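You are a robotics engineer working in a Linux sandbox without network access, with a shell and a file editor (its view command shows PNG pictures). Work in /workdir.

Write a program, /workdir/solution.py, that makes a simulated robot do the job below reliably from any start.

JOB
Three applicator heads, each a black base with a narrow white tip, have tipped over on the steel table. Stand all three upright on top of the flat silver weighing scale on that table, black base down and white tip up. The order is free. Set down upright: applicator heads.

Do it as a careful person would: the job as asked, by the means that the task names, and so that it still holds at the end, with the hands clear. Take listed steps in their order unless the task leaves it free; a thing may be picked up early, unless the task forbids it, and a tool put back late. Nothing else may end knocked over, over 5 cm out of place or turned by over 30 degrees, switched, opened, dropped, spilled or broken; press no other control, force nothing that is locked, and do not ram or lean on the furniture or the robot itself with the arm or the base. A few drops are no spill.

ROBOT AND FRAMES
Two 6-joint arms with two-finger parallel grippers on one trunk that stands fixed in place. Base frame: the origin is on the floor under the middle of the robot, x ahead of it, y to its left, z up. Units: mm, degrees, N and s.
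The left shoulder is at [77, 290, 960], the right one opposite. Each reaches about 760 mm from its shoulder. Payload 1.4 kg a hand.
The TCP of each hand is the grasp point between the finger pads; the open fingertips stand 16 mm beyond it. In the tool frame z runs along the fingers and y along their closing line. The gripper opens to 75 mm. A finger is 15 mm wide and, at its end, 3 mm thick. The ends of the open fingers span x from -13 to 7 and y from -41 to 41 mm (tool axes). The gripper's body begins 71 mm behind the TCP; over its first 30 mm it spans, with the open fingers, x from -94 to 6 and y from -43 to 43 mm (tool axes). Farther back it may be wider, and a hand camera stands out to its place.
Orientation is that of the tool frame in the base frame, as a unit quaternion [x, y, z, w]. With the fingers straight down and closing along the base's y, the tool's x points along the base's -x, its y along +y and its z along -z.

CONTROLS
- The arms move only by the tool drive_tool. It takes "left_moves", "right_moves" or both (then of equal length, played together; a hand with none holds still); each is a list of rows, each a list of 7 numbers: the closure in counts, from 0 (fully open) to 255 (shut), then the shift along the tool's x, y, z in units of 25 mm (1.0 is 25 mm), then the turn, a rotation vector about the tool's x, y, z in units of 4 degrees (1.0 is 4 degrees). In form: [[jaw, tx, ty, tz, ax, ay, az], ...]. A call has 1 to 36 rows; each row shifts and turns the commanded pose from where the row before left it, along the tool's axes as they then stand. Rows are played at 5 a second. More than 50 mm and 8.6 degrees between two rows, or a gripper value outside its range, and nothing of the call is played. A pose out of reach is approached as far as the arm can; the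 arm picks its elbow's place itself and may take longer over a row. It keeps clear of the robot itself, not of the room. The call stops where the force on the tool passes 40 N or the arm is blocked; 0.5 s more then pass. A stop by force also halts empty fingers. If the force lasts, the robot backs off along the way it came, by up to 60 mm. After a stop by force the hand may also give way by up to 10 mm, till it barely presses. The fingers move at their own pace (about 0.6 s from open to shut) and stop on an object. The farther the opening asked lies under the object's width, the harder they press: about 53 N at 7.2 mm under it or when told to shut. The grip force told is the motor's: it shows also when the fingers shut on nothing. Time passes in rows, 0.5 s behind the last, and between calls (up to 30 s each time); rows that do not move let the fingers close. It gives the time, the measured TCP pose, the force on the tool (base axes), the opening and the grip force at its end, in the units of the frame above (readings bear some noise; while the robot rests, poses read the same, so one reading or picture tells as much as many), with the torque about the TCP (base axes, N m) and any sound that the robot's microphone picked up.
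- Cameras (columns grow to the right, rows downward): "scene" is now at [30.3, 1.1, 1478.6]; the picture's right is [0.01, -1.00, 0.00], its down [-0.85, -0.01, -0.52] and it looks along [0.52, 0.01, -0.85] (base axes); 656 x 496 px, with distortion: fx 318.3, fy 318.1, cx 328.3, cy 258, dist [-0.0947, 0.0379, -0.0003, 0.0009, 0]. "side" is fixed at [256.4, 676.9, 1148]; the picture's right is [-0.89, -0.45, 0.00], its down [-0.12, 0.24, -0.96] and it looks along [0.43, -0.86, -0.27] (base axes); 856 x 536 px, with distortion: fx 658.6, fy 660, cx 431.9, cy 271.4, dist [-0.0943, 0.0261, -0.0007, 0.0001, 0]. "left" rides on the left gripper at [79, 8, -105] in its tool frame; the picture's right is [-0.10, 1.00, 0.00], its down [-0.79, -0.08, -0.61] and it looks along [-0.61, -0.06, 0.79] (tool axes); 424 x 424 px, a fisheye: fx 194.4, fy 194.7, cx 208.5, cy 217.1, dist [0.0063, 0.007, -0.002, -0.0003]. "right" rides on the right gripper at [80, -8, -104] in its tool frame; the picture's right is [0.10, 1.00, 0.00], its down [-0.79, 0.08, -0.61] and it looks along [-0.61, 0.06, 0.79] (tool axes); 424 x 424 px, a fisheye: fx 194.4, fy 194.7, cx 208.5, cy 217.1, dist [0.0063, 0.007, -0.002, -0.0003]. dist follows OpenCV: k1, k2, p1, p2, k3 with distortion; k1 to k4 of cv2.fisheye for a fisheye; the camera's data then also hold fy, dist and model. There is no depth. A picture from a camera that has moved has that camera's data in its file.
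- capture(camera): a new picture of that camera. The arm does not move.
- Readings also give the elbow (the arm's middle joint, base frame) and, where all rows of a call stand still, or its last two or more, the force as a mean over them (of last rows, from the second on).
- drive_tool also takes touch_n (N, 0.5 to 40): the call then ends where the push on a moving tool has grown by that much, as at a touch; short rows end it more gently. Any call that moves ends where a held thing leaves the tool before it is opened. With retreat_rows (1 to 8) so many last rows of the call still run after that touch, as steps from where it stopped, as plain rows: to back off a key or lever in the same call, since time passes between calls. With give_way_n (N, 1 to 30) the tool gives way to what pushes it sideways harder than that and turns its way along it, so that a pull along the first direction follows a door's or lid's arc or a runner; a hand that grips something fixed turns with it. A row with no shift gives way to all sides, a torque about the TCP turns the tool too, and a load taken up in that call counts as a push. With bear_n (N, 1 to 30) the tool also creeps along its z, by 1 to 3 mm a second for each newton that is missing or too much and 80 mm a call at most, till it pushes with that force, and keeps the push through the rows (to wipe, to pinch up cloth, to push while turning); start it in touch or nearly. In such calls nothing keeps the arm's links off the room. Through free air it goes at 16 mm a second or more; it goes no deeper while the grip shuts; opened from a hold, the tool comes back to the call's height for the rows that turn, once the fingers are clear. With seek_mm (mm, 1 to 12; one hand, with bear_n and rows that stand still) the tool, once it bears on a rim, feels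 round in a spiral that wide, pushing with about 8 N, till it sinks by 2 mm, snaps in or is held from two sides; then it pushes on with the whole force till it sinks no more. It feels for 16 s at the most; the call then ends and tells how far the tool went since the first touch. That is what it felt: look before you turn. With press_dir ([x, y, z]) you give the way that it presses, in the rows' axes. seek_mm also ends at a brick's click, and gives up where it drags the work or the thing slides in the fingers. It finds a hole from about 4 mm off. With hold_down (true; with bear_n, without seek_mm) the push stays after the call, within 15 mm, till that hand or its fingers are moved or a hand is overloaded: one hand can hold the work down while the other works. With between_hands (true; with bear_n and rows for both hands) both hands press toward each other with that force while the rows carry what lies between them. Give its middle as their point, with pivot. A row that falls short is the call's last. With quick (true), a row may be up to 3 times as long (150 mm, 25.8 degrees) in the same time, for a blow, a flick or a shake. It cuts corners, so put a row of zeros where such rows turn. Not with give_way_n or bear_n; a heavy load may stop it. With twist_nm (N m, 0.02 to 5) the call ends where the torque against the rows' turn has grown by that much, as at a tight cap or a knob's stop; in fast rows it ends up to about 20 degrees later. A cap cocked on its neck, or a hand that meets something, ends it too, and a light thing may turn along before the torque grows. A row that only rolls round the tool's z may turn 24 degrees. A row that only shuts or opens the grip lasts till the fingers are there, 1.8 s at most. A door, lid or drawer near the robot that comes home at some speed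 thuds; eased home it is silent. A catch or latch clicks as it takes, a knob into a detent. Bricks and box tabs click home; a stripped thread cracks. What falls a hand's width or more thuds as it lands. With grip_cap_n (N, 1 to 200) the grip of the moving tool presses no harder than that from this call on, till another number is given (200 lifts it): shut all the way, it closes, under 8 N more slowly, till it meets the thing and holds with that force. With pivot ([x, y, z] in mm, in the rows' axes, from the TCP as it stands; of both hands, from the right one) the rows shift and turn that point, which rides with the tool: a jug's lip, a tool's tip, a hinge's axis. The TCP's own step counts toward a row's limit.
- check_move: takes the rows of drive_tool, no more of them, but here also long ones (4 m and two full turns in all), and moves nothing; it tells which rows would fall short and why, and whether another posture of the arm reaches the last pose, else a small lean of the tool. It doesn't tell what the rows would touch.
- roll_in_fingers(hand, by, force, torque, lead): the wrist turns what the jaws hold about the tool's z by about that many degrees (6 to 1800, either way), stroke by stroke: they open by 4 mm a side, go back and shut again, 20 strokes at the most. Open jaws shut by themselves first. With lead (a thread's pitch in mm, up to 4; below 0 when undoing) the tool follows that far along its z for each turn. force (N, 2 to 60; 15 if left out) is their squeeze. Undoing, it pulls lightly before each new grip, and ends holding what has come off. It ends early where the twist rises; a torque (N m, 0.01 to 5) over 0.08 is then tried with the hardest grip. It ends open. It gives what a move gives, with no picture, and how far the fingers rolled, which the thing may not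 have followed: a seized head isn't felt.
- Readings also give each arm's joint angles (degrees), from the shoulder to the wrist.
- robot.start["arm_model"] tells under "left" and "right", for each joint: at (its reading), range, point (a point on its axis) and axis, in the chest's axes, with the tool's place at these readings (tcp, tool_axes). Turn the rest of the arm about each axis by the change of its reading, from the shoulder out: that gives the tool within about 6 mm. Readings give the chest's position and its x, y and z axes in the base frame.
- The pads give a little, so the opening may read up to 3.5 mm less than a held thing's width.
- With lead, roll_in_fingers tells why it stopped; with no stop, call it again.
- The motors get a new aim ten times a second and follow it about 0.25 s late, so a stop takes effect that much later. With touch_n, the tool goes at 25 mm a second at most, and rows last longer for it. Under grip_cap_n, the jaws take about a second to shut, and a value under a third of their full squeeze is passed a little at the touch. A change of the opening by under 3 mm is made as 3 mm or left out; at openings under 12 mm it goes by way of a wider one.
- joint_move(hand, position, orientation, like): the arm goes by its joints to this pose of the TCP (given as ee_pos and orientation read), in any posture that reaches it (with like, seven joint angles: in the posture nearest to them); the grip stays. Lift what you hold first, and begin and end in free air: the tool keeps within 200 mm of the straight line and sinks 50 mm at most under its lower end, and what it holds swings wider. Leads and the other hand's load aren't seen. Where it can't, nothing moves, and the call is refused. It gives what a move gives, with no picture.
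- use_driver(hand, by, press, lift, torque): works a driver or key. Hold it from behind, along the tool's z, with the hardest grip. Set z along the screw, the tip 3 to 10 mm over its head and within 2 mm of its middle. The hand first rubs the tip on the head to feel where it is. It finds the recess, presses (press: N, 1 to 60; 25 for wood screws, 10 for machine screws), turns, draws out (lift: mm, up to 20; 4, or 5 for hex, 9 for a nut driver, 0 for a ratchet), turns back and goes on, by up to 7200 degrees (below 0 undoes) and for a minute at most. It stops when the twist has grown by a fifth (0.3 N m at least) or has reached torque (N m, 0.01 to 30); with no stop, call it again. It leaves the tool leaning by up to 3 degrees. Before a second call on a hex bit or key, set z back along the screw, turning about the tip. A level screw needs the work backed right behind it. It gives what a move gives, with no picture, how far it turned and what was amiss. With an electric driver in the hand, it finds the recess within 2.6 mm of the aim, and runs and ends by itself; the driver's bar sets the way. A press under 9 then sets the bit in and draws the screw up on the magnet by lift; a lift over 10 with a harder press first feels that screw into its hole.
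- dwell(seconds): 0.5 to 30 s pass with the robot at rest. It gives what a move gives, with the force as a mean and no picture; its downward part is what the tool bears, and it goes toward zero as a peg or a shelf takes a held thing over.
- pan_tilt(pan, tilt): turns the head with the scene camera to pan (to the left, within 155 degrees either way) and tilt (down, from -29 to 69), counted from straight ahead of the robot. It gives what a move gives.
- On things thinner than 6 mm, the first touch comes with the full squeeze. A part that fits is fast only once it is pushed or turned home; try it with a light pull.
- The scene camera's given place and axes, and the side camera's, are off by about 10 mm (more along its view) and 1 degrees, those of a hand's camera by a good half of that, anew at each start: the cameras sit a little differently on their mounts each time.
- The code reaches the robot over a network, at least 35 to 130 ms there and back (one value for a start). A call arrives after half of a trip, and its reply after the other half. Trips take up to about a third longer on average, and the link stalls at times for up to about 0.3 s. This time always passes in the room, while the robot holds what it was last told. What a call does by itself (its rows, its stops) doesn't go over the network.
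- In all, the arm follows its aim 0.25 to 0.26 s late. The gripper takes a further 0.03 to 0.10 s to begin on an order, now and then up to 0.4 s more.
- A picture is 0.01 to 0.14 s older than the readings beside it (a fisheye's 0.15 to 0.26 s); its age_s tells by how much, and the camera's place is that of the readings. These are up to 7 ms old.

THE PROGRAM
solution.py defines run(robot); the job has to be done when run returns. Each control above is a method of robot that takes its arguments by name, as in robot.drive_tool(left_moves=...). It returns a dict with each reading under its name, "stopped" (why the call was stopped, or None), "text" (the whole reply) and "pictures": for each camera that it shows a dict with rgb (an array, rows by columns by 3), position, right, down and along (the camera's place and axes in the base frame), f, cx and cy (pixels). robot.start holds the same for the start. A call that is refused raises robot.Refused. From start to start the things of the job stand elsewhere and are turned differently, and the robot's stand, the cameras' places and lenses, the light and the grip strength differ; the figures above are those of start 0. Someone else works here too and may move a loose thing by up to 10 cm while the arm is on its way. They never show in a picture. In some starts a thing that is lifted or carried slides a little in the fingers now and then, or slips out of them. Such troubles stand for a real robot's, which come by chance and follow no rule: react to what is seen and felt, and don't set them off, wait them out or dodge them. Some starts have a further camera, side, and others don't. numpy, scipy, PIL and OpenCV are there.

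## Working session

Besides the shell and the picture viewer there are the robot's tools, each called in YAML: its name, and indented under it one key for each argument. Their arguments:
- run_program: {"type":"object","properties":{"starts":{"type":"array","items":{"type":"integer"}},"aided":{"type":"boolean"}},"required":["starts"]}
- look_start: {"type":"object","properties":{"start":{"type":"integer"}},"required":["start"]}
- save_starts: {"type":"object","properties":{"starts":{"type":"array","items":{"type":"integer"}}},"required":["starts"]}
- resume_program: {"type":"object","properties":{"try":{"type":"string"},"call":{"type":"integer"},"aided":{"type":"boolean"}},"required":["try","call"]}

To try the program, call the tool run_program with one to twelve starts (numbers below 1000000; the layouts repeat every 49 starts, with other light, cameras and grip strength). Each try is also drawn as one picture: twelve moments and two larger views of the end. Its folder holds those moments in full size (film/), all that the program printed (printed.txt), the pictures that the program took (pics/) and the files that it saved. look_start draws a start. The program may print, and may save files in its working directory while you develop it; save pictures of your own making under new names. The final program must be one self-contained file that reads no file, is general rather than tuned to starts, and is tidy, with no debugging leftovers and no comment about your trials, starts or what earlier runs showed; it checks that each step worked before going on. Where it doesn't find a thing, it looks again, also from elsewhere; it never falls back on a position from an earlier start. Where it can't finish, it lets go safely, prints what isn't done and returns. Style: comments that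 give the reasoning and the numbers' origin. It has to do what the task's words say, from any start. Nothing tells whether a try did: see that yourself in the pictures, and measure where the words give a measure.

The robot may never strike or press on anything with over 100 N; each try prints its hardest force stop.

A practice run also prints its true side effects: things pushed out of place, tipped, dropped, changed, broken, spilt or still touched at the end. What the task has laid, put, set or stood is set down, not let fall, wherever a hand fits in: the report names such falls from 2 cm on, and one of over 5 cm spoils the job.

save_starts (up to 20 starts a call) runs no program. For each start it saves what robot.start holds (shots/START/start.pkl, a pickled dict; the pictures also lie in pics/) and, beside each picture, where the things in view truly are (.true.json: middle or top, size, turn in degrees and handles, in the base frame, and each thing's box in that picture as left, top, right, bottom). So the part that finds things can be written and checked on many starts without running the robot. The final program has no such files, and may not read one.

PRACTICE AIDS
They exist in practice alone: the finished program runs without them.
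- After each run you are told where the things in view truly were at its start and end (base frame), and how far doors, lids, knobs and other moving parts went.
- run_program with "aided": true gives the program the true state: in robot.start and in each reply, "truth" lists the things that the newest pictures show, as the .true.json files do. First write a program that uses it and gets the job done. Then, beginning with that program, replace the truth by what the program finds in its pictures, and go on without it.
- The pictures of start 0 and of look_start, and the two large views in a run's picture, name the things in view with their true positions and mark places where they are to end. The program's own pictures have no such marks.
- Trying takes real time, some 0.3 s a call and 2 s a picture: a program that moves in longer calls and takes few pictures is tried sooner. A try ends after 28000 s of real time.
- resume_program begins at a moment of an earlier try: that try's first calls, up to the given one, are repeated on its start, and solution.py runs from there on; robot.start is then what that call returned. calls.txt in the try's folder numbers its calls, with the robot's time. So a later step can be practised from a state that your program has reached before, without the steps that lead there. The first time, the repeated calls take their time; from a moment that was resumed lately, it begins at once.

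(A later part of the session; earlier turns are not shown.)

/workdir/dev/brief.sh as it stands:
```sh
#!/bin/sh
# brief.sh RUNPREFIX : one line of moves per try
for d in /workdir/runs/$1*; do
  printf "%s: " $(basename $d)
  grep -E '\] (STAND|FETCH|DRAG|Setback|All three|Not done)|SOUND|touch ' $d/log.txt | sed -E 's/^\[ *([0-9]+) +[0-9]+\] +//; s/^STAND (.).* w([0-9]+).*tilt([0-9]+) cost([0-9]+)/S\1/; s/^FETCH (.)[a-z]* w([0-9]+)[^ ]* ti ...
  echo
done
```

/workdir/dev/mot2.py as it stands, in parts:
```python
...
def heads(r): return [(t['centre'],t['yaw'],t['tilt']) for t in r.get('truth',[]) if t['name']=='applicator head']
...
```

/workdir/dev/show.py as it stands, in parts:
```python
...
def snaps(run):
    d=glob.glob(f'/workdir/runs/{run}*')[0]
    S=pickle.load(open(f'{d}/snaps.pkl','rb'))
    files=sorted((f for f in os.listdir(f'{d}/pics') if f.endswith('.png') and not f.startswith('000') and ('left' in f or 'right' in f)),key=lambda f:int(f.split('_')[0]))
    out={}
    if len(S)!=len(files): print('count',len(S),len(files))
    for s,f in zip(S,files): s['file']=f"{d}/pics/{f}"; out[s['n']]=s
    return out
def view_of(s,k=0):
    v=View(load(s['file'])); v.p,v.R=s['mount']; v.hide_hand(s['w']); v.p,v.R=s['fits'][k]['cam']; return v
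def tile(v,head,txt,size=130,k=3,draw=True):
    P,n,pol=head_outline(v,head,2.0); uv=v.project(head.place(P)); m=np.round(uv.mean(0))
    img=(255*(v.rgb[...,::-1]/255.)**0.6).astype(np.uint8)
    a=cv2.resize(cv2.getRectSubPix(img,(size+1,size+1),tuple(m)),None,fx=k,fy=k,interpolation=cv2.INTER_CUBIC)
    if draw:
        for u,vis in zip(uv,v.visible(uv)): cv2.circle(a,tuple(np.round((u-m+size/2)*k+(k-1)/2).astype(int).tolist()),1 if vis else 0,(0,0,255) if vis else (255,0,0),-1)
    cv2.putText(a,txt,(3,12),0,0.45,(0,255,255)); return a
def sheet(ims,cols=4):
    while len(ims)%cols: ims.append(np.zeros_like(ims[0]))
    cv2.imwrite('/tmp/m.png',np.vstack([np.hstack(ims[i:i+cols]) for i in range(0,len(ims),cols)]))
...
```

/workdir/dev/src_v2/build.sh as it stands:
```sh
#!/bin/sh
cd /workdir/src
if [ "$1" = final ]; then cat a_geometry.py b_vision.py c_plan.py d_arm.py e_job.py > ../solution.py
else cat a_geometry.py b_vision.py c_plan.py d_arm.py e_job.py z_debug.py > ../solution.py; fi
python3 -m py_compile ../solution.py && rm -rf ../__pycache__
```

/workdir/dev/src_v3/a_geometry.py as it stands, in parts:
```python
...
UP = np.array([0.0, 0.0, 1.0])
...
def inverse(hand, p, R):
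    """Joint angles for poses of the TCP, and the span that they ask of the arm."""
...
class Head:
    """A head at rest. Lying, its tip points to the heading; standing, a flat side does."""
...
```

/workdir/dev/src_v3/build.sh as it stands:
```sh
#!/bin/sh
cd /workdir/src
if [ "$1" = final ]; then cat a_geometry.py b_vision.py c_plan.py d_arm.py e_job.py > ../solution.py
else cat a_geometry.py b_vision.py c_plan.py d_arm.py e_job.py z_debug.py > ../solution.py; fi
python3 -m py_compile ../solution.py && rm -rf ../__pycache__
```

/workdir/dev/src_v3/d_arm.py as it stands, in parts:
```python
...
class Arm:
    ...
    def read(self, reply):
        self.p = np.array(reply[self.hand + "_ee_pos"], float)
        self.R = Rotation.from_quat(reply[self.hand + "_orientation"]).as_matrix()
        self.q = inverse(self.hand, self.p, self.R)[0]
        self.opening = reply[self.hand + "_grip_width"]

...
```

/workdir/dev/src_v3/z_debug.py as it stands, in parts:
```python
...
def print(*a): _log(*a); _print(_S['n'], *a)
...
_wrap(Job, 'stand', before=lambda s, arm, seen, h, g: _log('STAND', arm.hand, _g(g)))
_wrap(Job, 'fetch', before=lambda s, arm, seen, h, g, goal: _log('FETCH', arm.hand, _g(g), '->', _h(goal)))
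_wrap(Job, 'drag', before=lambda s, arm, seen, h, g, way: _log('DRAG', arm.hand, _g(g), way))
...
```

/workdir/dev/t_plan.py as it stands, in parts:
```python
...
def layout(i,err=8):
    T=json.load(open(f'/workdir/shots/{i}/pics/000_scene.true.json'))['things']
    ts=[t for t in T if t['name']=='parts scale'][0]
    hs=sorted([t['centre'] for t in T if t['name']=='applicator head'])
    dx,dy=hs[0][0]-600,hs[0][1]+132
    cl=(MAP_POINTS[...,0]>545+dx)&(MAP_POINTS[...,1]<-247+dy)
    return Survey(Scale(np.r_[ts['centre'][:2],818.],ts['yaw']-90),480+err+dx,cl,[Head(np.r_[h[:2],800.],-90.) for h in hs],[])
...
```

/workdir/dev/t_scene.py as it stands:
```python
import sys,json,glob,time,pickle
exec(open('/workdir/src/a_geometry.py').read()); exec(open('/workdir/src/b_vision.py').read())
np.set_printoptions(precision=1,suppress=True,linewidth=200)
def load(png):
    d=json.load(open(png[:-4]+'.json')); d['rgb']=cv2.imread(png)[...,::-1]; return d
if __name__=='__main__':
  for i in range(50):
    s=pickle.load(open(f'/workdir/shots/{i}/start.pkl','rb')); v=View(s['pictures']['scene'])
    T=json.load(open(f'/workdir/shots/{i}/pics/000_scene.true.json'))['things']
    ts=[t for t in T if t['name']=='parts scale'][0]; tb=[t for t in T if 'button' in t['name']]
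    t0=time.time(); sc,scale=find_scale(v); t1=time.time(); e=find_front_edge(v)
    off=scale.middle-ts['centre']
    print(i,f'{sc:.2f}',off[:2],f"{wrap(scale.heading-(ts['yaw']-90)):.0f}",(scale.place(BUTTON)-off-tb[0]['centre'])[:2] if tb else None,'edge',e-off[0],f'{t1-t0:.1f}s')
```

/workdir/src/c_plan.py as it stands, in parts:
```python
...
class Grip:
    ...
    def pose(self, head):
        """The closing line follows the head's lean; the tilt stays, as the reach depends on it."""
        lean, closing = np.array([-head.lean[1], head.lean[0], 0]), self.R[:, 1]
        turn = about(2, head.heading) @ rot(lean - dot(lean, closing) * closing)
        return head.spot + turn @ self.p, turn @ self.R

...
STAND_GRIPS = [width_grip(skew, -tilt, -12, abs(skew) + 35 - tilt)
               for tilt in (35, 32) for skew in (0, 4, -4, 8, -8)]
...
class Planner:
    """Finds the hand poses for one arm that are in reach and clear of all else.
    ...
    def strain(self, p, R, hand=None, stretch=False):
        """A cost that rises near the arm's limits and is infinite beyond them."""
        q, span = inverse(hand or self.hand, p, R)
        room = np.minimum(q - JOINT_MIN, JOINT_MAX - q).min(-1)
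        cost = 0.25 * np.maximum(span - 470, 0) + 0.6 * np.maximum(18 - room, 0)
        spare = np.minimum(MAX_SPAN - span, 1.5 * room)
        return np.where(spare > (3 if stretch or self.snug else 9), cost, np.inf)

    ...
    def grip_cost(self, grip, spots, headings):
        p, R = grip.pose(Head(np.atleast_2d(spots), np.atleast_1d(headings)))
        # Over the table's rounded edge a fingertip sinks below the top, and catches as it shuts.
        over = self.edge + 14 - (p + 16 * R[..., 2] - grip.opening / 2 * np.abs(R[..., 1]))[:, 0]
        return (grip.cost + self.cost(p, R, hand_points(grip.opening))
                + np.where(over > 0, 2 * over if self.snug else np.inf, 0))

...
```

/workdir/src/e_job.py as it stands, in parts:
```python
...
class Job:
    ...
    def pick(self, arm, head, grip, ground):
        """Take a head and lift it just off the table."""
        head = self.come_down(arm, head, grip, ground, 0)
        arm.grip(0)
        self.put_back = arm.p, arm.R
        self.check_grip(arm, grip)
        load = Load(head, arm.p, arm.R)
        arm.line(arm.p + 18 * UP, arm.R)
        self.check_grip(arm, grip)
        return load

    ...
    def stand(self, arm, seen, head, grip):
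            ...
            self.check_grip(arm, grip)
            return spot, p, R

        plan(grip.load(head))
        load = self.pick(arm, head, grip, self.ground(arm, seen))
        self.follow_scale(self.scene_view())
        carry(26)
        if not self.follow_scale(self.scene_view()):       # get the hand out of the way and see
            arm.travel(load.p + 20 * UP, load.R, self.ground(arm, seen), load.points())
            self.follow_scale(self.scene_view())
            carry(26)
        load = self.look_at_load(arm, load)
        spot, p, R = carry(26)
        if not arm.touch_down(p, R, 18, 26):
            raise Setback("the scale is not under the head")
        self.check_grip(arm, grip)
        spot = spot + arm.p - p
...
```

```bash
cd /workdir; sed -i 's/        arm.line(arm.p + 18 \* UP, arm.R)/        arm.line(arm.p + 26 * UP, arm.R)/; s/"""Take a head and lift it just off the table."""/"""Take a head and lift it a little higher than the scale, which someone may push into its way."""/; s/arm.travel(load.p + 20 \* UP, load.R/arm.travel(load.p + 26 * UP, load.R/' src/e_job.py; cd dev; (python3 t_plan.py n "range(0,49)" > /tmp/n1.txt &); python3 t_plan.py n "range(49,98)" > /tmp/n2.txt; sleep 15; cat /tmp/n1.txt /tmp/n2.txt | grep -oE "\([0-9], .*\) [0-9]+s" | sed 's/ [0-9]*s$//' | sort | uniq -c | sort -rn; grep -hE "\([012], |'.*'.*'|!|\?" /tmp/n1.txt /tmp/n2.txt | grep -E "\([012], |\"|!|\?"
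```

```text
     48 (3, 'sdfsFS')
     30 (3, 'sdsFS')
      5 (3, 'fsdfsDFS')
      4 (3, 'fsdsDFS')
      3 (3, 'sdsDFS')
      2 (3, 'dfsdfsDFS')
      1 (3, 'sdfsDFS')
      1 (3, 'sdffsFS')
      1 (3, 'ffsdsDFS')
      1 (3, 'dffsdfsDFS')
      1 (3, 'dffsdffsDFS')
      1 (3, "sdfs'FS")
```

```bash
cd /workdir/dev; (python3 t_plan.py d "range(100,170)" > /tmp/n1.txt &); python3 t_plan.py d "range(170,240)" > /tmp/n2.txt; sleep 20; cat /tmp/n1.txt /tmp/n2.txt | wc -l; grep -hE "\([012], " /tmp/n1.txt /tmp/n2.txt; cd ..; src/build.sh; sed -i 's/seen, h, g, goal: _log/seen, h, g, goal: _log/' src/z_debug.py
```

```text
139
== 140 2 [632.  75.] -96 e541 (2, 'dfs?DFS?') 4s [(array([763.8,  -0.7]), -84)]
```

run_program:
  starts: [177147,248832,50022]

```text
start 177147: the program ran to its end; ended at 343 s after 179 calls; force stops 0; side effects: none; picture: runs/019_start177147/film.png
truly, at the start (base frame, mm): applicator head middle [650.0, -132.0, 807.0], turned 0.0 degrees; parts scale middle [713.0, 31.0, 809.0], turned 8.0 degrees; applicator head middle [680.0, 188.0, 807.0], turned 0.0 degrees; applicator head middle [750.0, -132.0, 807.0], turned 0.0 degrees
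truly, at the end (base frame, mm): applicator head middle [586.0, -114.0, 812.0], turned 77.0 degrees; parts scale middle [713.0, 31.0, 809.0], turned 8.0 degrees; applicator head middle [680.0, 188.0, 807.0], turned 0.0 degrees; applicator head middle [750.0, -132.0, 807.0], turned 0.0 degrees
truly, parts that move: parts scale tare button slides from 0 (shut) to 2 (open) mm: -0 at the start, -0 to -0 on the way, -0 at the end; spray bottle trigger turns from 0 (shut) to 20 (open) degrees: -0 at the start, -0 to -0 on the way, -0 at the end
61 Setback: the head is not in the fingers as it should be (opening 18 mm).
108 Setback: the head is not where it was.
118 Setback: the head is not where it was.
128 Setback: the head is not where it was.
136 Setback: the head is out of reach that way.
144 Setback: the head is out of reach that way.
160 Setback: the head is not where it was.
176 Setback: the head is not where it was.
179 Not done: 3 of the 3 heads could not be stood upright on the scale.

start 248832: the program ran to its end; ended at 322 s after 183 calls; force stops 0; side effects: none; picture: runs/019_start248832/film.png
truly, at the start (base frame, mm): applicator head middle [600.0, -82.0, 807.0], turned 0.0 degrees; parts scale middle [568.0, 86.0, 809.0], turned 94.0 degrees; applicator head middle [630.0, 238.0, 807.0], turned 0.0 degrees; applicator head middle [700.0, -82.0, 807.0], turned 0.0 degrees; parts scale tare button middle [650.0, 147.0, 819.0], slid to -0.0 (shut 0.0, open 2.0)
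truly, at the end (base frame, mm): applicator head middle [566.0, 115.0, 840.0], turned 100.0 degrees; parts scale middle [568.0, 86.0, 809.0], turned 94.0 degrees; applicator head middle [514.0, 119.0, 840.0], turned 68.0 degrees; applicator head middle [544.0, 55.0, 840.0], turned 126.0 degrees; empty tray middle [706.0, -430.0, 807.0], turned -90.0 degrees
truly, parts that move: parts scale tare button slides from 0 (shut) to 2 (open) mm: -0 at the start, -0 to -0 on the way, -0 at the end; spray bottle trigger turns from 0 (shut) to 20 (open) degrees: -0 at the start, -0 to -0 on the way, -0 at the end; inspection lamp switch slides from 0 (shut) to 2 (open) mm: -0 at the start, -0 to -0 on the way, -0 at the end
183 All three heads stand upright on the scale.

start 50022: the program ran to its end; ended at 560 s after 314 calls; force stops 0; side effects: none; picture: runs/019_start50022/film.png
truly, at the start (base frame, mm): applicator head middle [650.0, -82.0, 807.0], turned 0.0 degrees; parts scale middle [632.0, 75.0, 809.0], turned -6.0 degrees; applicator head middle [680.0, 238.0, 807.0], turned 0.0 degrees; applicator head middle [750.0, -82.0, 807.0], turned 0.0 degrees; parts scale tare button middle [678.0, -16.0, 819.0], slid to -0.0 (shut 0.0, open 2.0)
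truly, at the end (base frame, mm): applicator head middle [644.0, 38.0, 840.0], turned 107.0 degrees; parts scale middle [632.0, 75.0, 809.0], turned -6.0 degrees; applicator head middle [620.0, 137.0, 840.0], turned 81.0 degrees; applicator head middle [595.0, 16.0, 840.0], turned 119.0 degrees
truly, parts that move: parts scale tare button slides from 0 (shut) to 2 (open) mm: -0 at the start, -0 to -0 on the way, -0 at the end; spray bottle trigger turns from 0 (shut) to 20 (open) degrees: -0 at the start, -0 to -0 on the way, -0 at the end; inspection lamp switch slides from 0 (shut) to 2 (open) mm: -0 at the start, -0 to -0 on the way, -0 at the end
314 All three heads stand upright on the scale.
```

```bash
cd /workdir; dev/brief.sh 019; python3 dev/dist.py 019; awk -F'[][ ]+' '$2>=19 && $2<=46' runs/019_start177147/log.txt | grep -vE "STANDING d" | cut -c1-130
```

```text
019_start177147: Dr42 Fr43t31 (4) Sr <the head is not in the fingers as it should be (opening 18 mm).> Fr43t34 (3) Sr <the head is not where it was.> Fr30t40 <the head is not where it was.> Fr30t40 <the head is not where it was.> Sl <the head is out of reach that way.> Sl <the head is out of reach that way.> Dl57 <the head is not where it was.> Dl54 <the head is not where it was.> Not done: 3 of the 3 heads could not be stood upright on the scale. 
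019_start248832: Fr43t34 (0) Sr (2) Dr54 Fr43t26 (0) Sr (3) Fl43t34 (2) Sl (3) OK 
019_start50022: Dr42 Fr43t34 (2) Fr30t40 (9) Fr30t40 (1) Sr (14) Dr63 Fr43t34 (5) Fr30t40 (5) Fr30t40 (2) Sr (14) Dl42 Fl43t26 (2) Sl (9) OK 
19_start177147
   [ 61   110] Setback: the head is not in the fingers as it should be (opening 18 mm).
   [108   190] Setback: the head is not where it was.
   [118   211] Setback: the head is not where it was.
   [128   233] Setback: the head is not where it was.
   [136   252] Setback: the head is out of reach that way.
   [144   272] Setback: the head is out of reach that way.
   [160   303] Setback: the head is not where it was.
   [176   334] Setback: the head is not where it was.
019_start50022
   [113   203] load 0.84 d [1.9 1.4 5.6] lean [ 4.  -0.1]
   [235   421] load 0.77 d [ 3.3  0.4 11.4] lean [8. 0.]
[ 19    41]    scale (6,) 0.93 [709.2  21.1] -83
[ 19    41]    scale (130,) 0.93 [709.2  21.1] -83
[ 19    41]   inspected right [ 601.6 -132.7  774.8] h-66 offset [  3.4   9.8 -25.2]
[ 19    41] FETCH right w43.7 tilt31 cost11 -> [ 591.4 -104.   774.8] h-98
[ 20    44]      err [-0.1  1.5  0. ] [-0.2 -0.3 -0.1] at [ 595.8 -135.   844.9] D475 w60.3 F [-7.6 -1.9  0. ]
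[ 21    44]    fit 0.90 [ 602.4 -140.5  784. ] h-66 d [ 0.8 -7.9  9.2] lean [-1.9  3.9] 
[ 22    46]      err [-0.2 -0.2  0.6] [-0.  -0.2  0. ] at [ 596.5 -144.5  826.7] D470 w60.3 F [-0.8 -0.8  1.4]
[ 23    46]    fit 0.86 [ 604.9 -141.2  783.5] h-67 d [ 2.5 -0.7 -0.6] lean [-2.5  3.2] 
[ 24    48]      err [-1.3 -0.9 -1.9] [-0.2  0.5 -0. ] at [ 597.7 -145.6  808.6] D470 w60.3 F [-3.9 -0.8  1.6]
[ 25    50]      err [ 0.9 -0.2  4.3] [-0.1 -0.1 -0.2] at [ 599.9 -144.9  805.8] D469 w60.3 F [-4.8 -2.1  3.1]
[ 26    50]    fit 0.78 [ 608.9 -136.6  782.7] h-66 d [ 4.   4.6 -0.7] lean [-1.6  2.8] 
[ 27    51]      err [ 1.1 -0.9 -3.3] [-0.2  0.1  0.2] at [ 601.  -145.8  812.5] D473 w60.3 F [-0.9  1.  -1.8]
[ 28    53]      err [ 1.7 -1.7  1.2] [-0.  -0.2 -0.1] at [ 604.9 -142.2  810.9] D475 w60.3 F [-4.  -1.9  1. ]
[ 29    54]      err [ 2.6 -0.3  5.7] [ 0.1 -0.5 -0.1] at [ 605.8 -140.8  806.4] D474 w60.3 F [-2.3 -0.4  3. ]
[ 30    54]    fit 0.79 [ 607.  -137.7  784.7] h-66 d [-1.9 -1.1  2. ] lean [-2.4  4.2] 
[ 31    56]      err [-2.  -1.6 -5.1] [-0.2  0.2  0.2] at [ 603.8 -142.4  811.3] D476 w60.3 F [-0.1 -0.6 -2.4]
[ 32    57]      err [2.6 0.1 1. ] [ 0.1 -0.2 -0.2] at [ 603.8 -141.2  812.8] D474 w60.3 F [ 6.3  1.1 -0.7]
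[ 33    59]      err [ 0.8 -0.8  3.2] [ 0.  -0.4  0.2] at [ 602.  -142.1  806. ] D471 w60.3 F [-0.5  0.4  3.3]
[ 34    59]    fit 0.80 [ 608.6 -136.8  783.5] h-67 d [ 1.6  0.9 -1.3] lean [-2.8  3.3] 
[ 34    59]   in place, miss [ 1.6 -1.4  2.5]
[ 35    62]    grip 0 -> 43.5
[ 36    64]      err [1.3 0.  1.9] [ 0.  -0.4  0.1] at [ 604.  -141.3  833.4] D476 w43.5 F [-0.4  0.2 -2.5]
[ 37    66]      err [-0.9 -1.  -1.3] [-0.1 -0.1  0.2] at [ 590.6 -110.   830.1] D470 w43.5 F [7.5 1.7 0.4]
[ 38    66]    scale (6,) 0.91 [709.2  21.1] -82
[ 38    66]    scale (130,) 0.91 [709.2  21.1] -82
[ 39    69]      err [0.6 0.2 1.9] [ 0.  -0.3 -0. ] at [ 592.1 -108.8  815.3] D468 w43.5 F [ 0.3 -0.7  1.8]
[ 40    70]      err [ 0.7  1.2 -0.1] [ 0.1 -0.2 -0.2] at [ 592.2 -107.8  809.3] D468 w43.5 F [ 2.9 -0.6  1.6]
[ 41    72]      err [1.7 1.1 2.6] [ 0.2 -0.5 -0.1] at [ 593.2 -107.9  808. ] D467 w43.5 F [-0.3  0.   2.3]
[ 42    73]      err [3.2 1.6 6.2] [ 0.3 -1.  -0.1] at [ 594.7 -107.4  807.6] D467 w43.5 F [-0.8 -0.9  3. ]
[ 43    74]    touch True [4.1 1.4 4.5]
[ 44    76]    grip 64 -> 63.5
[ 45    78]      err [2.6 0.6 1.1] [ 0.4 -0.3 -0.1] at [ 583.9 -105.4  881. ] D470 w63.5 F [ 1.6  0.5 -1.6]
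[ 46    83]      err [2.8 0.6 2.8] [-0.5 -0.7  0.1] at [ 302.8 -429.4  972.8] D330 w0.0 F [ 1.6 -0.6  1.5]
```

```bash
cd /workdir; awk -F'[][ ]+' '$2>=47 && $2<=120' runs/019_start177147/log.txt | grep -vE "STANDING d|scale \(" | awk -F'[][ ]+' '!/err/ || ($2>=52 && $2<=63) || ($2>=96 && $2<=109)' | cut -c1-130; cd dev; python3 - <<'E'
from show import *
def crop(s,k=0,size=300):
    v=view_of(s,k); h=Head(*s['fits'][k]['head']); return tile(v,h,f"{s['n']} {s['fits'][k]['score']:.2f}",size=150,k=2)
S=snaps('019_start177147'); ns=[n for n in S if 48<n<130]; print(ns)
sheet([crop(S[n]) for n in ns][:20],5)
E
```

```text
[ 47    83] SURVEY edge 538.0 ['[ 746.2 -138.2  800. ] h-89', '[ 592.3 -107.2  800. ] h-99', '[681.4 174.1 800. ] h-87'] 
[ 49    89]    fit 0.83 [597.6 -96.2 773.7] h-89 d [ 1.8  1.2 -1.2] lean [-0.5  1.2] 
[ 50    89]   inspected right [597.6 -96.2 773.7] h-89 offset [  5.2  11.  -26.3]
[ 50    89] STAND right w30.6 tilt35 cost8
[ 50    89]   spot [679.6  28.4 791.7] az13 tilt57 of 63 inset50
[ 52    96]    fit 0.95 [ 602.3 -101.3  789.3] h-97 d [ 4.7 -5.1 15.6] lean [-2.7  0.2] 
[ 53    98]      err [ -9.5  -0.6 -11. ] [-0.7  0.2  2.2] at [592.7 -95.9 818. ] D472 w56.4 F [-4.9 -1.7 -2.2]
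[ 54    98]    fit 0.80 [608.8 -97.3 792.5] h-97 d [6.5 4.  3.3] lean [-1.4  0.3] 
[ 55   100]      err [3.3 0.5 5.3] [-0.4 -2.5  2.4] at [596.  -95.4 833.3] D468 w56.4 F [ 6.2  0.3 -1.9]
[ 56   101]      err [-4.8 -0.9 -2.4] [-0.7 -1.5  2.3] at [604.1 -92.3 827.7] D479 w56.4 F [-9.4 -2.1  0.1]
[ 57   101]    fit 0.89 [599.  -99.5 785.8] h-97 d [-10.   -2.   -4.6] lean [-2.8  0.1] 
[ 58   103]      err [-0.8  1.   5.4] [-0.4 -2.4  2.6] at [598.1 -92.5 815.9] D470 w56.4 F [ 5.   0.9 -0.4]
[ 59   105]      err [-1.2  1.4  6.5] [ 0.1 -2.4  2.4] at [597.7 -92.1 808. ] D468 w56.4 F [-4.4 -2.   3.2]
[ 60   105]    fit 0.80 [600.  -98.2 782.4] h-97 d [ 1.   1.3 -3.4] lean [1.2 0.3] 
[ 60   105]   in place, miss [-0.4 -1.9  4.5]
[ 61   110]    grip 0 -> 17.5
[ 61   110] Setback: the head is not in the fingers as it should be (opening 18 mm).
[ 62   112]    grip 38 -> 37.5
[ 63   114]      err [ 0.5 -0.6 -0.7] [-0.  -0.4  0.1] at [ 594.3 -108.4  877.1] D472 w37.5 F [-1.   1.1 -2.2]
[ 65   120] SURVEY edge 540.0 ['[ 746.1 -138.2  800. ] h-90', '[681.3 174.1 800. ] h-87', '[ 596.9 -102.9  800. ] h-107'] 
[ 67   127]    fit 0.70 [609.3 -83.3 769.9] h-100 d [ 7.2  8.5 -3.7] lean [ 4.4 -0.4] 
[ 68   127]   inspected right [609.3 -83.3 769.9] h-100 offset [ 12.4  19.5 -30.1]
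[ 68   127] FETCH right w43.7 tilt34 cost13 -> [ 602.4 -104.   769.9] h-98
[ 70   130]    fit 0.68 [ 607.1 -101.7  778.7] h-95 d [ -2.1 -18.4   8.8] lean [6.  1.1] 
[ 72   132]    fit 0.56 [ 606.2 -101.2  779.8] h-97 d [-0.9  0.6  1. ] lean [ 3.6 -0.1] 
[ 75   136]    fit 0.58 [605.  -99.7 780.6] h-97 d [-1.2  1.5  0.8] lean [2.2 0.2] 
[ 79   141]    fit 0.61 [603.2 -99.9 782. ] h-100 d [-1.8 -0.2  1.4] lean [ 1.1 -0.4] 
[ 83   146]    fit 0.59 [ 601.3 -100.7  783.5] h-97 d [-1.9 -0.8  1.4] lean [2.1 0.1] 
[ 83   146]   in place, miss [-1.7  2.   5.1]
[ 84   149]    grip 0 -> 43.7
[ 93   162]    touch True [4.4 1.6 3.2]
[ 94   163]    grip 64 -> 63.7
[ 96   170]      err [-0.8  0.6  3.7] [-0.1 -0.3  0.2] at [ 299.2 -429.4  973.7] D330 w0.0 F [ 5.1 -1.5  2.4]
[ 97   170] SURVEY edge 538.0 ['[ 746.1 -138.2  800. ] h-89', '[681.2 174.4 800. ] h-86', '[ 592.7 -119.9  800. ] h-104'] 
[ 98   176]      err [-3.   0.1  1.3] [-0.   0.3 -0.1] at [ 547.1 -185.3  851.2] D461 w0.0 F [-5.  -1.5  0.3]
[ 99   176]    fit 0.72 [ 601.6 -103.3  772.2] h-100 d [-3.5 -2.9  2.3] lean [ 3.  -0.4] 
[100   176]   inspected right [ 601.6 -103.3  772.2] h-100 offset [  8.9  16.6 -27.8]
[100   176] STAND right w30.6 tilt35 cost4
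[100   176]   spot [673.3  33.  790.2] az29 tilt55 of 67 inset40
[101   183]      err [-0.5  0.3 -2.3] [-0.4 -0.2  0.1] at [602.4 -97.2 837.6] D502 w56.4 F [-1.8  1.   0.4]
[102   183]    fit 0.56 [ 603.7 -119.   761.9] h-111 d [  2.1 -15.7 -10.3] lean [1.7 0.1] 
[103   186]      err [-16.7   4.7   4.9] [1.7 1.3 3.2] at [ 589.5 -108.9  806.5] D467 w56.4 F [-9.   0.3  1. ]
[104   186]    fit 0.55 [ 603.5 -114.3  768.4] h-110 d [-0.2  4.8  6.5] lean [7.8 0.1] 
[105   188]      err [ 7.1 -2.   0.8] [-1.1 -2.   0.3] at [ 612.9 -110.8  808.9] D477 w56.4 F [ 4.8 -0.2 -0.3]
[106   188]    fit 0.62 [ 590.4 -111.3  772.9] h-97 d [-13.1   2.9   4.6] lean [ 2.1 -0.1] 
[107   190]      err [ 2.7 -0.3  1.9] [ 0.1 -0.2 -0.1] at [ 594.2 -105.8  814.5] D503 w56.4 F [6.5 0.7 2. ]
[108   190]    fit 0.42 [ 589.1 -110.1  772.8] h-100 d [-1.4  1.2 -0.1] lean [ 6.6 -0.1] 
[108   190] Setback: the head is not where it was.
[109   192]      err [ -4.5  -0.6 -17.6] [-0.3  2.2 -0.1] at [ 589.7 -106.4  831.9] D507 w56.4 F [ 7.6  0.1 -2. ]
[111   197] SURVEY edge 538.0 ['[ 746.2 -138.2  800. ] h-90', '[681.5 174.3 800. ] h-86', '[ 592.9 -119.9  800. ] h-104'] 
[113   203]    fit 0.73 [ 600.6 -103.1  774.1] h-101 d [-1.1  0.2  1.9] lean [ 2.8 -0.7] 
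[114   203]   inspected right [ 600.6 -103.1  774.1] h-101 offset [  7.7  16.8 -25.9]
[114   203] FETCH right w30.6 tilt40 cost6 -> [ 584.7 -152.   774.1] h135
[116   208]    fit 0.65 [607.2 -51.7 760.9] h-105 d [  6.6  51.4 -13.1] lean [ 3.1 -0.4] 
[118   211]    fit 0.25 [624.9 -33.2 766.2] h-112 d [17.7 18.5  5.2] lean [1. 0.] 
[118   211] Setback: the head is not where it was.
[49, 52, 54, 57, 60, 67, 70, 72, 75, 79, 83, 99, 102, 104, 106, 108, 113, 116, 118, 123, 126, 128]
```

View /tmp/m.png

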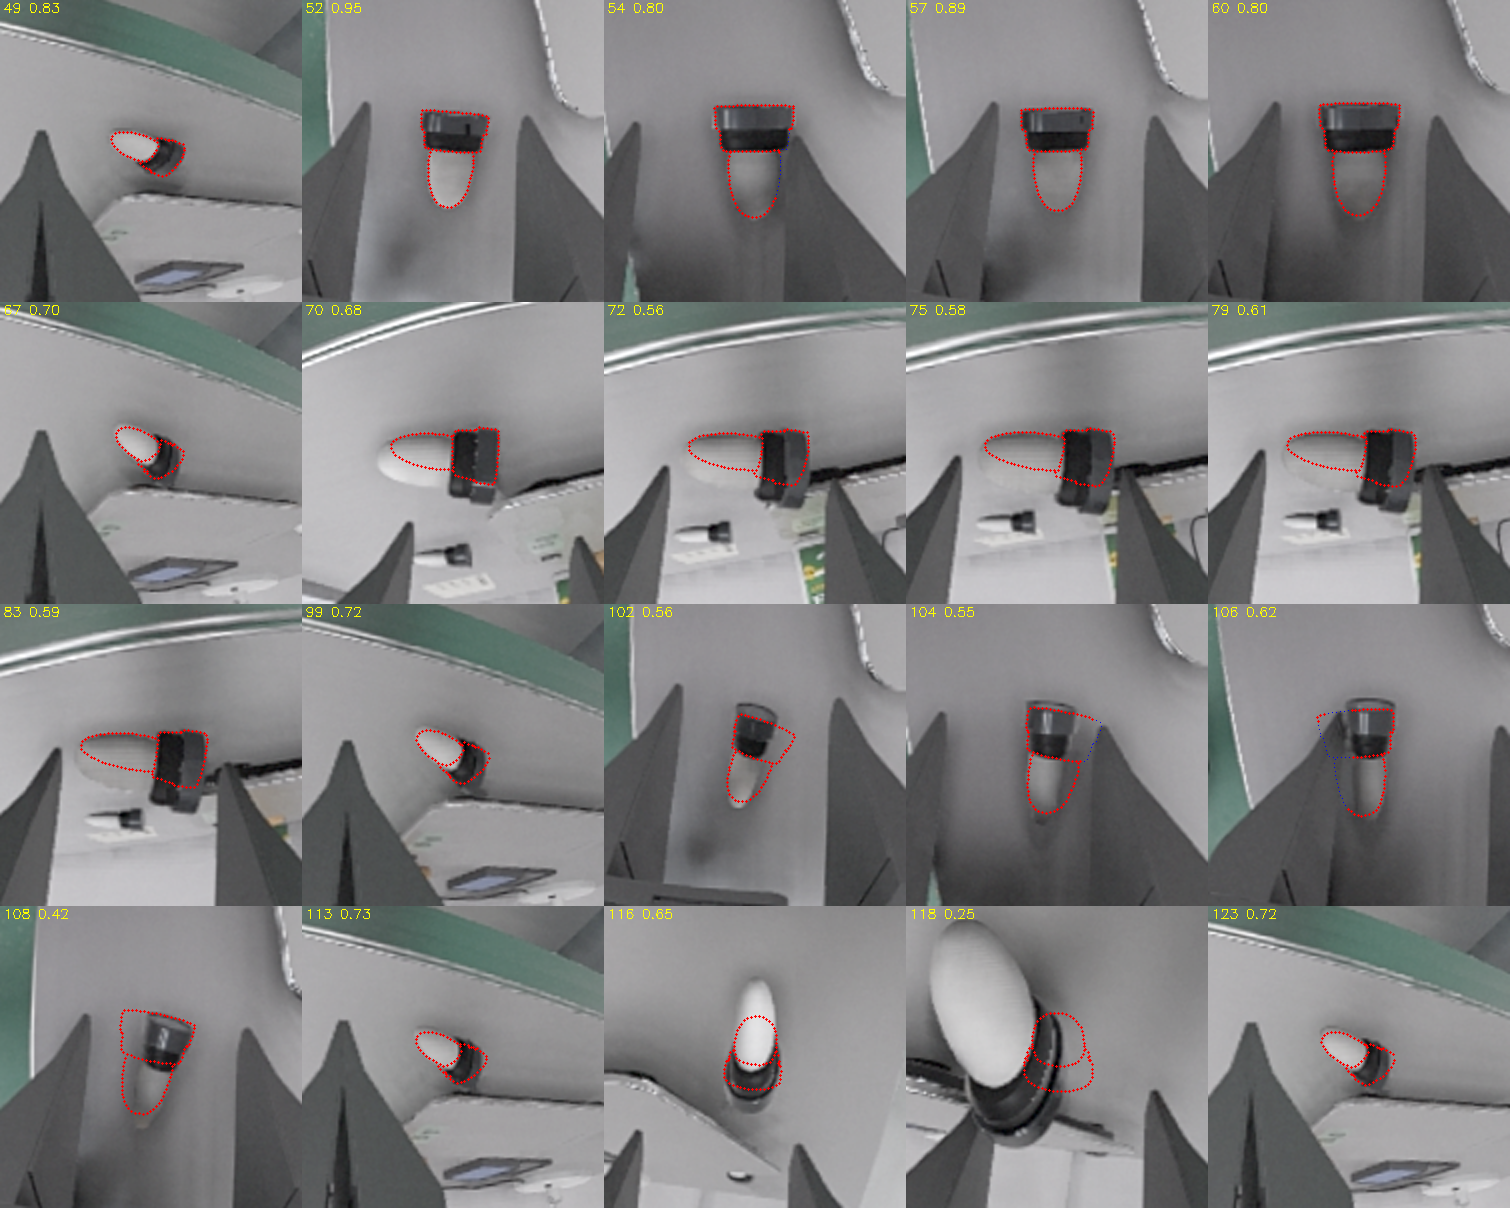

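```bash
cd /workdir; awk -F'[][ ]+' '$2>=50 && $2<=52' runs/019_start177147/log.txt | grep err | cut -c1-130; sed -n '51,55p' runs/019_start177147/calls.txt | cut -c1-260; cd dev; python3 - <<'E'
from show import *
exec(open('/workdir/src/c_plan.py').read())
S=snaps('019_start177147')
for n in (52,54,57,60,102,104,106,108):
    s=S[n]; q,D=inverse('right',s['p'],s['R']); h=Head(*s['fits'][0]['head']); p,R=STAND_GRIPS[0].pose(h)
    print(n,q,f'{D:.0f}','-> want',inverse('right',p+22*UP,R)[0],inverse('right',p,R)[0],f"{inverse('right',p,R)[1]:.0f}")
E
```

```text
[ 51    96]      err [ 1.5 -2.2  1.4] [-0.  -0.1 -0.3] at [598.5 -92.5 842.8] D500 w56.4 F [-0.8  0.4  1.2]
51 96.3 s drive_tool
52 96.4 s capture
53 98.2 s drive_tool
54 98.3 s capture
55 99.8 s drive_tool
52 [  8.3  68.2  42.8  59.   56.3 109.4] 500 -> want [  8.   70.4  41.7  57.6  56.4 108.6] [  8.   72.1  43.4  54.2  56.4 108.6] 499
54 [  8.7  61.5  61.8  42.2  58.6 116.1] 472 -> want [  8.3  75.2  31.2  63.6  56.3 108.1] [  8.3  76.4  33.8  59.8  56.3 108.1] 508
57 [  9.   62.7  57.4  43.7  58.8 116.1] 479 -> want [  8.2  69.1  45.1  55.2  56.5 109. ] [  8.2  70.9  46.5  52.   56.5 109. ] 495
60 [  9.   62.2  63.8  36.7  58.2 116.2] 468 -> want [  8.3  70.3  43.5  55.9  56.4 108.9] [  8.3  72.2  44.8  52.7  56.4 108.9] 498
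102 [  7.9  69.8  40.7  59.2  56.8 106.9] 502 -> want [  7.3  60.8  68.   32.8  59.7 123.6] [  7.3  63.4  68.3  30.   59.7 123.6] 459
104 [  6.8  62.3  64.   40.5  55.8 115.5] 467 -> want [  7.6  61.1  65.7  35.5  59.3 122.2] [  7.6  63.6  66.1  32.6  59.3 122.2] 463
106 [  7.2  64.2  59.   39.8  59.4 116.4] 477 -> want [  7.   67.2  51.7  51.4  56.2 106.7] [  7.   69.4  52.5  48.4  56.2 106.7] 487
108 [  6.8  72.8  40.1  60.   55.6 101.7] 503 -> want [  7.4  63.9  58.6  45.6  56.8 110.9] [  7.4  66.2  59.2  42.7  56.8 110.9] 476
```

```bash
cd /workdir; grep -E "SURVEY|inspected|FETCH|STAND r|STAND l|DRAG|in place" runs/019_start50022/log.txt | cut -c1-125 | head -42
```

```text
[  4     8] SURVEY edge 526.0 ['[ 638.  -109.8  800. ] h-89', '[ 736.3 -110.5  800. ] h-89', '[667.9 206.4 800. ] h-84'] 
[  7    15]   inspected right [661.1 -73.8 792.2] h-86 offset [23.1 35.9 -7.8]
[  7    15] DRAG right w0.0 tilt42 cost0 [-52.   -9.7  -0. ]
[ 11    23]   in place, miss [-1.5  1.7 20.1]
[ 16    36] SURVEY edge 526.0 ['[ 581.3 -111.4  800. ] h-85', '[ 736.3 -110.5  800. ] h-90', '[668.2 206.5 800. ] h-85'] 
[ 19    43]   inspected right [596.6 -79.7 797.4] h-80 offset [15.3 31.7 -2.6]
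[ 19    43] FETCH right w43.7 tilt34 cost13 -> [ 613.3 -140.   797.4] h-128
[ 26    52]   in place, miss [0.3 0.2 1. ]
[ 41    78] SURVEY edge 526.0 ['[ 597.8 -169.4  800. ] h-125', '[ 736.2 -110.5  800. ] h-90', '[668.2 206.5 800. ] h-85'] 
[ 44    85]   inspected right [ 613.6 -140.   794.9] h-127 offset [15.8 29.4 -5.1]
[ 44    85] FETCH right w30.6 tilt40 cost2 -> [ 569.8 -164.   794.9] h128
[ 51    94]   in place, miss [-2.9  0.9  1.4]
[ 64   121] SURVEY edge 526.0 ['[ 550.6 -182.1  800. ] h127', '[ 736.3 -110.5  800. ] h-89', '[668.1 206.4 800. ] h-84'] 
[ 67   127]   inspected right [ 567.6 -153.3  795. ] h124 offset [17.  28.7 -5. ]
[ 67   127] FETCH right w30.6 tilt40 cost6 -> [ 571. -176.  795.] h128
[ 78   142]   in place, miss [-0.2  0.3  1.6]
[ 93   167] SURVEY edge 526.0 ['[ 736.6 -110.6  800. ] h-88', '[668.2 206.4 800. ] h-85', '[ 556.1 -200.1  800. ] h124'] 
[ 96   173]   inspected right [ 572.5 -172.   794.9] h121 offset [16.5 28.1 -5.1]
[ 96   173] STAND right w30.6 tilt35 cost4
[107   190]   in place, miss [ 1.5 -1.4  5.6]
[124   222] SURVEY edge 526.0 ['[634.2   9.6 818. ] h15 STANDING DONE', '[ 736.2 -110.4  800. ] h-89', '[668.2 206.5 800. ] h
[127   230]   inspected right [762.2 -72.8 802.3] h-86 offset [26.  37.6  2.3]
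[127   230] DRAG right w0.0 tilt63 cost0 [-150.2  -20.9   -0. ]
[131   237]   in place, miss [-1.4  2.  16.7]
[136   253] SURVEY edge 526.0 ['[634.    9.8 818. ] h9 STANDING DONE', '[668.1 206.5 800. ] h-85', '[ 605.4 -118.5  800. ] h-
[139   261]   inspected right [623.3 -86.6 796.5] h-64 offset [17.9 31.9 -3.5]
[139   261] FETCH right w43.7 tilt34 cost13 -> [ 615.9 -140.   796.5] h-128
[146   269]   in place, miss [ 0.3 -0.9  2. ]
[159   294] SURVEY edge 526.0 ['[634.    9.7 818. ] h9 STANDING DONE', '[ 598.7 -166.3  800. ] h-127', '[668.1 206.4 800. ] h
[162   300]   inspected right [ 613.9 -135.5  795.2] h-129 offset [15.2 30.8 -4.8]
[162   300] FETCH right w30.6 tilt40 cost2 -> [ 569.2 -164.   795.2] h128
[169   309]   in place, miss [-3.   1.7  1.4]
[182   336] SURVEY edge 526.0 ['[634.1   9.6 818. ] h14 STANDING DONE', '[ 549.5 -190.   800. ] h132', '[668.6 206.2 800. ] h
[185   342]   inspected right [ 567.6 -160.4  793.9] h129 offset [18.1 29.6 -6.1]
[185   342] FETCH right w30.6 tilt40 cost6 -> [ 583.1 -176.   793.9] h128
[196   356]   in place, miss [-3.4  1.1  1.6]
[211   381] SURVEY edge 526.0 ['[634.    9.7 818. ] h12 STANDING DONE', '[668.2 206.4 800. ] h-84', '[ 563.3 -201.6  800. ] h
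[214   387]   inspected right [ 581.8 -172.1  793.5] h117 offset [18.5 29.5 -6.5]
[214   387] STAND right w30.6 tilt35 cost4
[229   408]   in place, miss [-0.7  1.5  6.7]
[247   440] SURVEY edge 526.0 ['[634.2   9.3 818. ] h14 STANDING DONE', '[585.6 -11.7 818. ] h19 STANDING DONE', '[668.3 206.
[250   447]   inspected left [685.8 236.9 809. ] h-92 offset [17.5 30.4  9. ]
```

```bash
cd /workdir/dev; cat > t15.py <<'E'
from t_plan import *
S=layout(42,0); S.edge=541; S.heads=[S.heads[2],S.heads[1]]; print(S.scale)
P=Planner('right',S,np.array([0,0,-4.]))
xs=np.arange(570,625,5.); 
for y in (-60,-80,-100,-120,-140,-160):
    print('y',y)
    for hd in (-105,-97,-90,-83,-75,-68):
        sp=np.c_[xs,0*xs+y,0*xs+796]; hs=0*xs+hd
        p,R=STAND_GRIPS[0].pose(Head(sp,hs)); q,D=inverse('right',p,R)
        c=P.grip_cost(STAND_GRIPS[0],sp,hs); cs=P.strain(p,R)
        print(f'  h{hd:5d}',' '.join(f'{v:3.0f}' if np.isfinite(v) else ('  e' if np.isfinite(w) else '  -') for v,w in zip(c,cs)),f' D@585 {D[3]:.0f} roll {q[3,5]:.0f}')
E
python3 t15.py; grep -h "SURVEY" ../runs/01[678]*/log.txt | grep -E "^\[  4" | sed -E "s/.*edge ([0-9.]+) \['\[ *([0-9.]+).*/\1 \2/" | awk '{d=$2-$1; if(d>170)d-=100; printf "%.0f ", d}'
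```

```text
Scale(middle=array([632.,  75., 818.]), heading=-96.0)
y -60
  h -105   -   -   -   -   -   -   -   -   -   -   -  D@585 464 roll 124
  h  -97   -   -   -   -   -   -   -   -   -   -   -  D@585 487 roll 114
  h  -90   e   e   -   -   -   -   -   -   -   -   -  D@585 508 roll 105
  h  -83   -   -   -   -   -   -   -   -   -   -   -  D@585 529 roll 96
  h  -75   -   -   -   -   -   -   -   -   -   -   -  D@585 554 roll 86
  h  -68   -   -   -   -   -   -   -   -   -   -   -  D@585 575 roll 78
y -80
  h -105   -   -   -   -   -   -   -   -   -   -   -  D@585 462 roll 121
  h  -97   e   e   e   e   e   e   e   -   -   -   -  D@585 485 roll 111
  h  -90   e   e   e   -   -   -   -   -   -   -   -  D@585 506 roll 102
  h  -83   -   -   -   -   -   -   -   -   -   -   -  D@585 527 roll 94
  h  -75   -   -   -   -   -   -   -   -   -   -   -  D@585 552 roll 84
  h  -68   -   -   -   -   -   -   -   -   -   -   -  D@585 573 roll 76
y -100
  h -105   -   -   -   -   -   -   -   -   -   -   -  D@585 460 roll 119
  h  -97   e   e   e   e   e   e   e   -   -   -   -  D@585 483 roll 109
  h  -90   e   e   e   -   -   -   -   -   -   -   -  D@585 504 roll 100
  h  -83   -   -   -   -   -   -   -   -   -   -   -  D@585 526 roll 91
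  h  -75   -   -   -   -   -   -   -   -   -   -   -  D@585 551 roll 81
  h  -68   -   -   -   -   -   -   -   -   -   -   -  D@585 572 roll 73
y -120
  h -105   -   -   -   -   -   -   -   -   -   -   -  D@585 459 roll 116
  h  -97   e   e   e   e   e   e   e   -   -   -   -  D@585 482 roll 106
  h  -90   e   e   e   -   -   -   -   -   -   -   -  D@585 504 roll 97
  h  -83   -   -   -   -   -   -   -   -   -   -   -  D@585 526 roll 89
  h  -75   -   -   -   -   -   -   -   -   -   -   -  D@585 550 roll 79
  h  -68   -   -   -   -   -   -   -   -   -   -   -  D@585 571 roll 71
y -140
  h -105   -   -   -   -   -   -   -   -   -   -   -  D@585 459 roll 113
  h  -97   e   e   e   e   e   e   e   -   -   -   -  D@585 483 roll 103
  h  -90   e   e   e   -   -   -   -   -   -   -   -  D@585 504 roll 95
  h  -83   -   -   -   -   -   -   -   -   -   -   -  D@585 526 roll 86
  h  -75   -   -   -   -   -   -   -   -   -   -   -  D@585 550 roll 77
  h  -68   -   -   -   -   -   -   -   -   -   -   -  D@585 570 roll 69
y -160
  h -105   e   e   e   e   e   e   e   e   e   e   e  D@585 459 roll 111
  h  -97   e   e   e   e   e   e   e   -   -   -   -  D@585 484 roll 101
  h  -90   e   e   e   -   -   -   -   -   -   -   -  D@585 505 roll 92
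  h  -83   -   -   -   -   -   -   -   -   -   -   -  D@585 527 roll 83
  h  -75   -   -   -   -   -   -   -   -   -   -   -  D@585 551 roll 74
  h  -68   -   -   -   -   -   -   -   -   -   -   -  D@585 571 roll 66
112 114 114 112 118 120 116 108 114 144 115 119 118 148 106 115 115 111 113 110 111 113 113 140 114 120 144 110 112 108 117 106 111 113 138 116 
```

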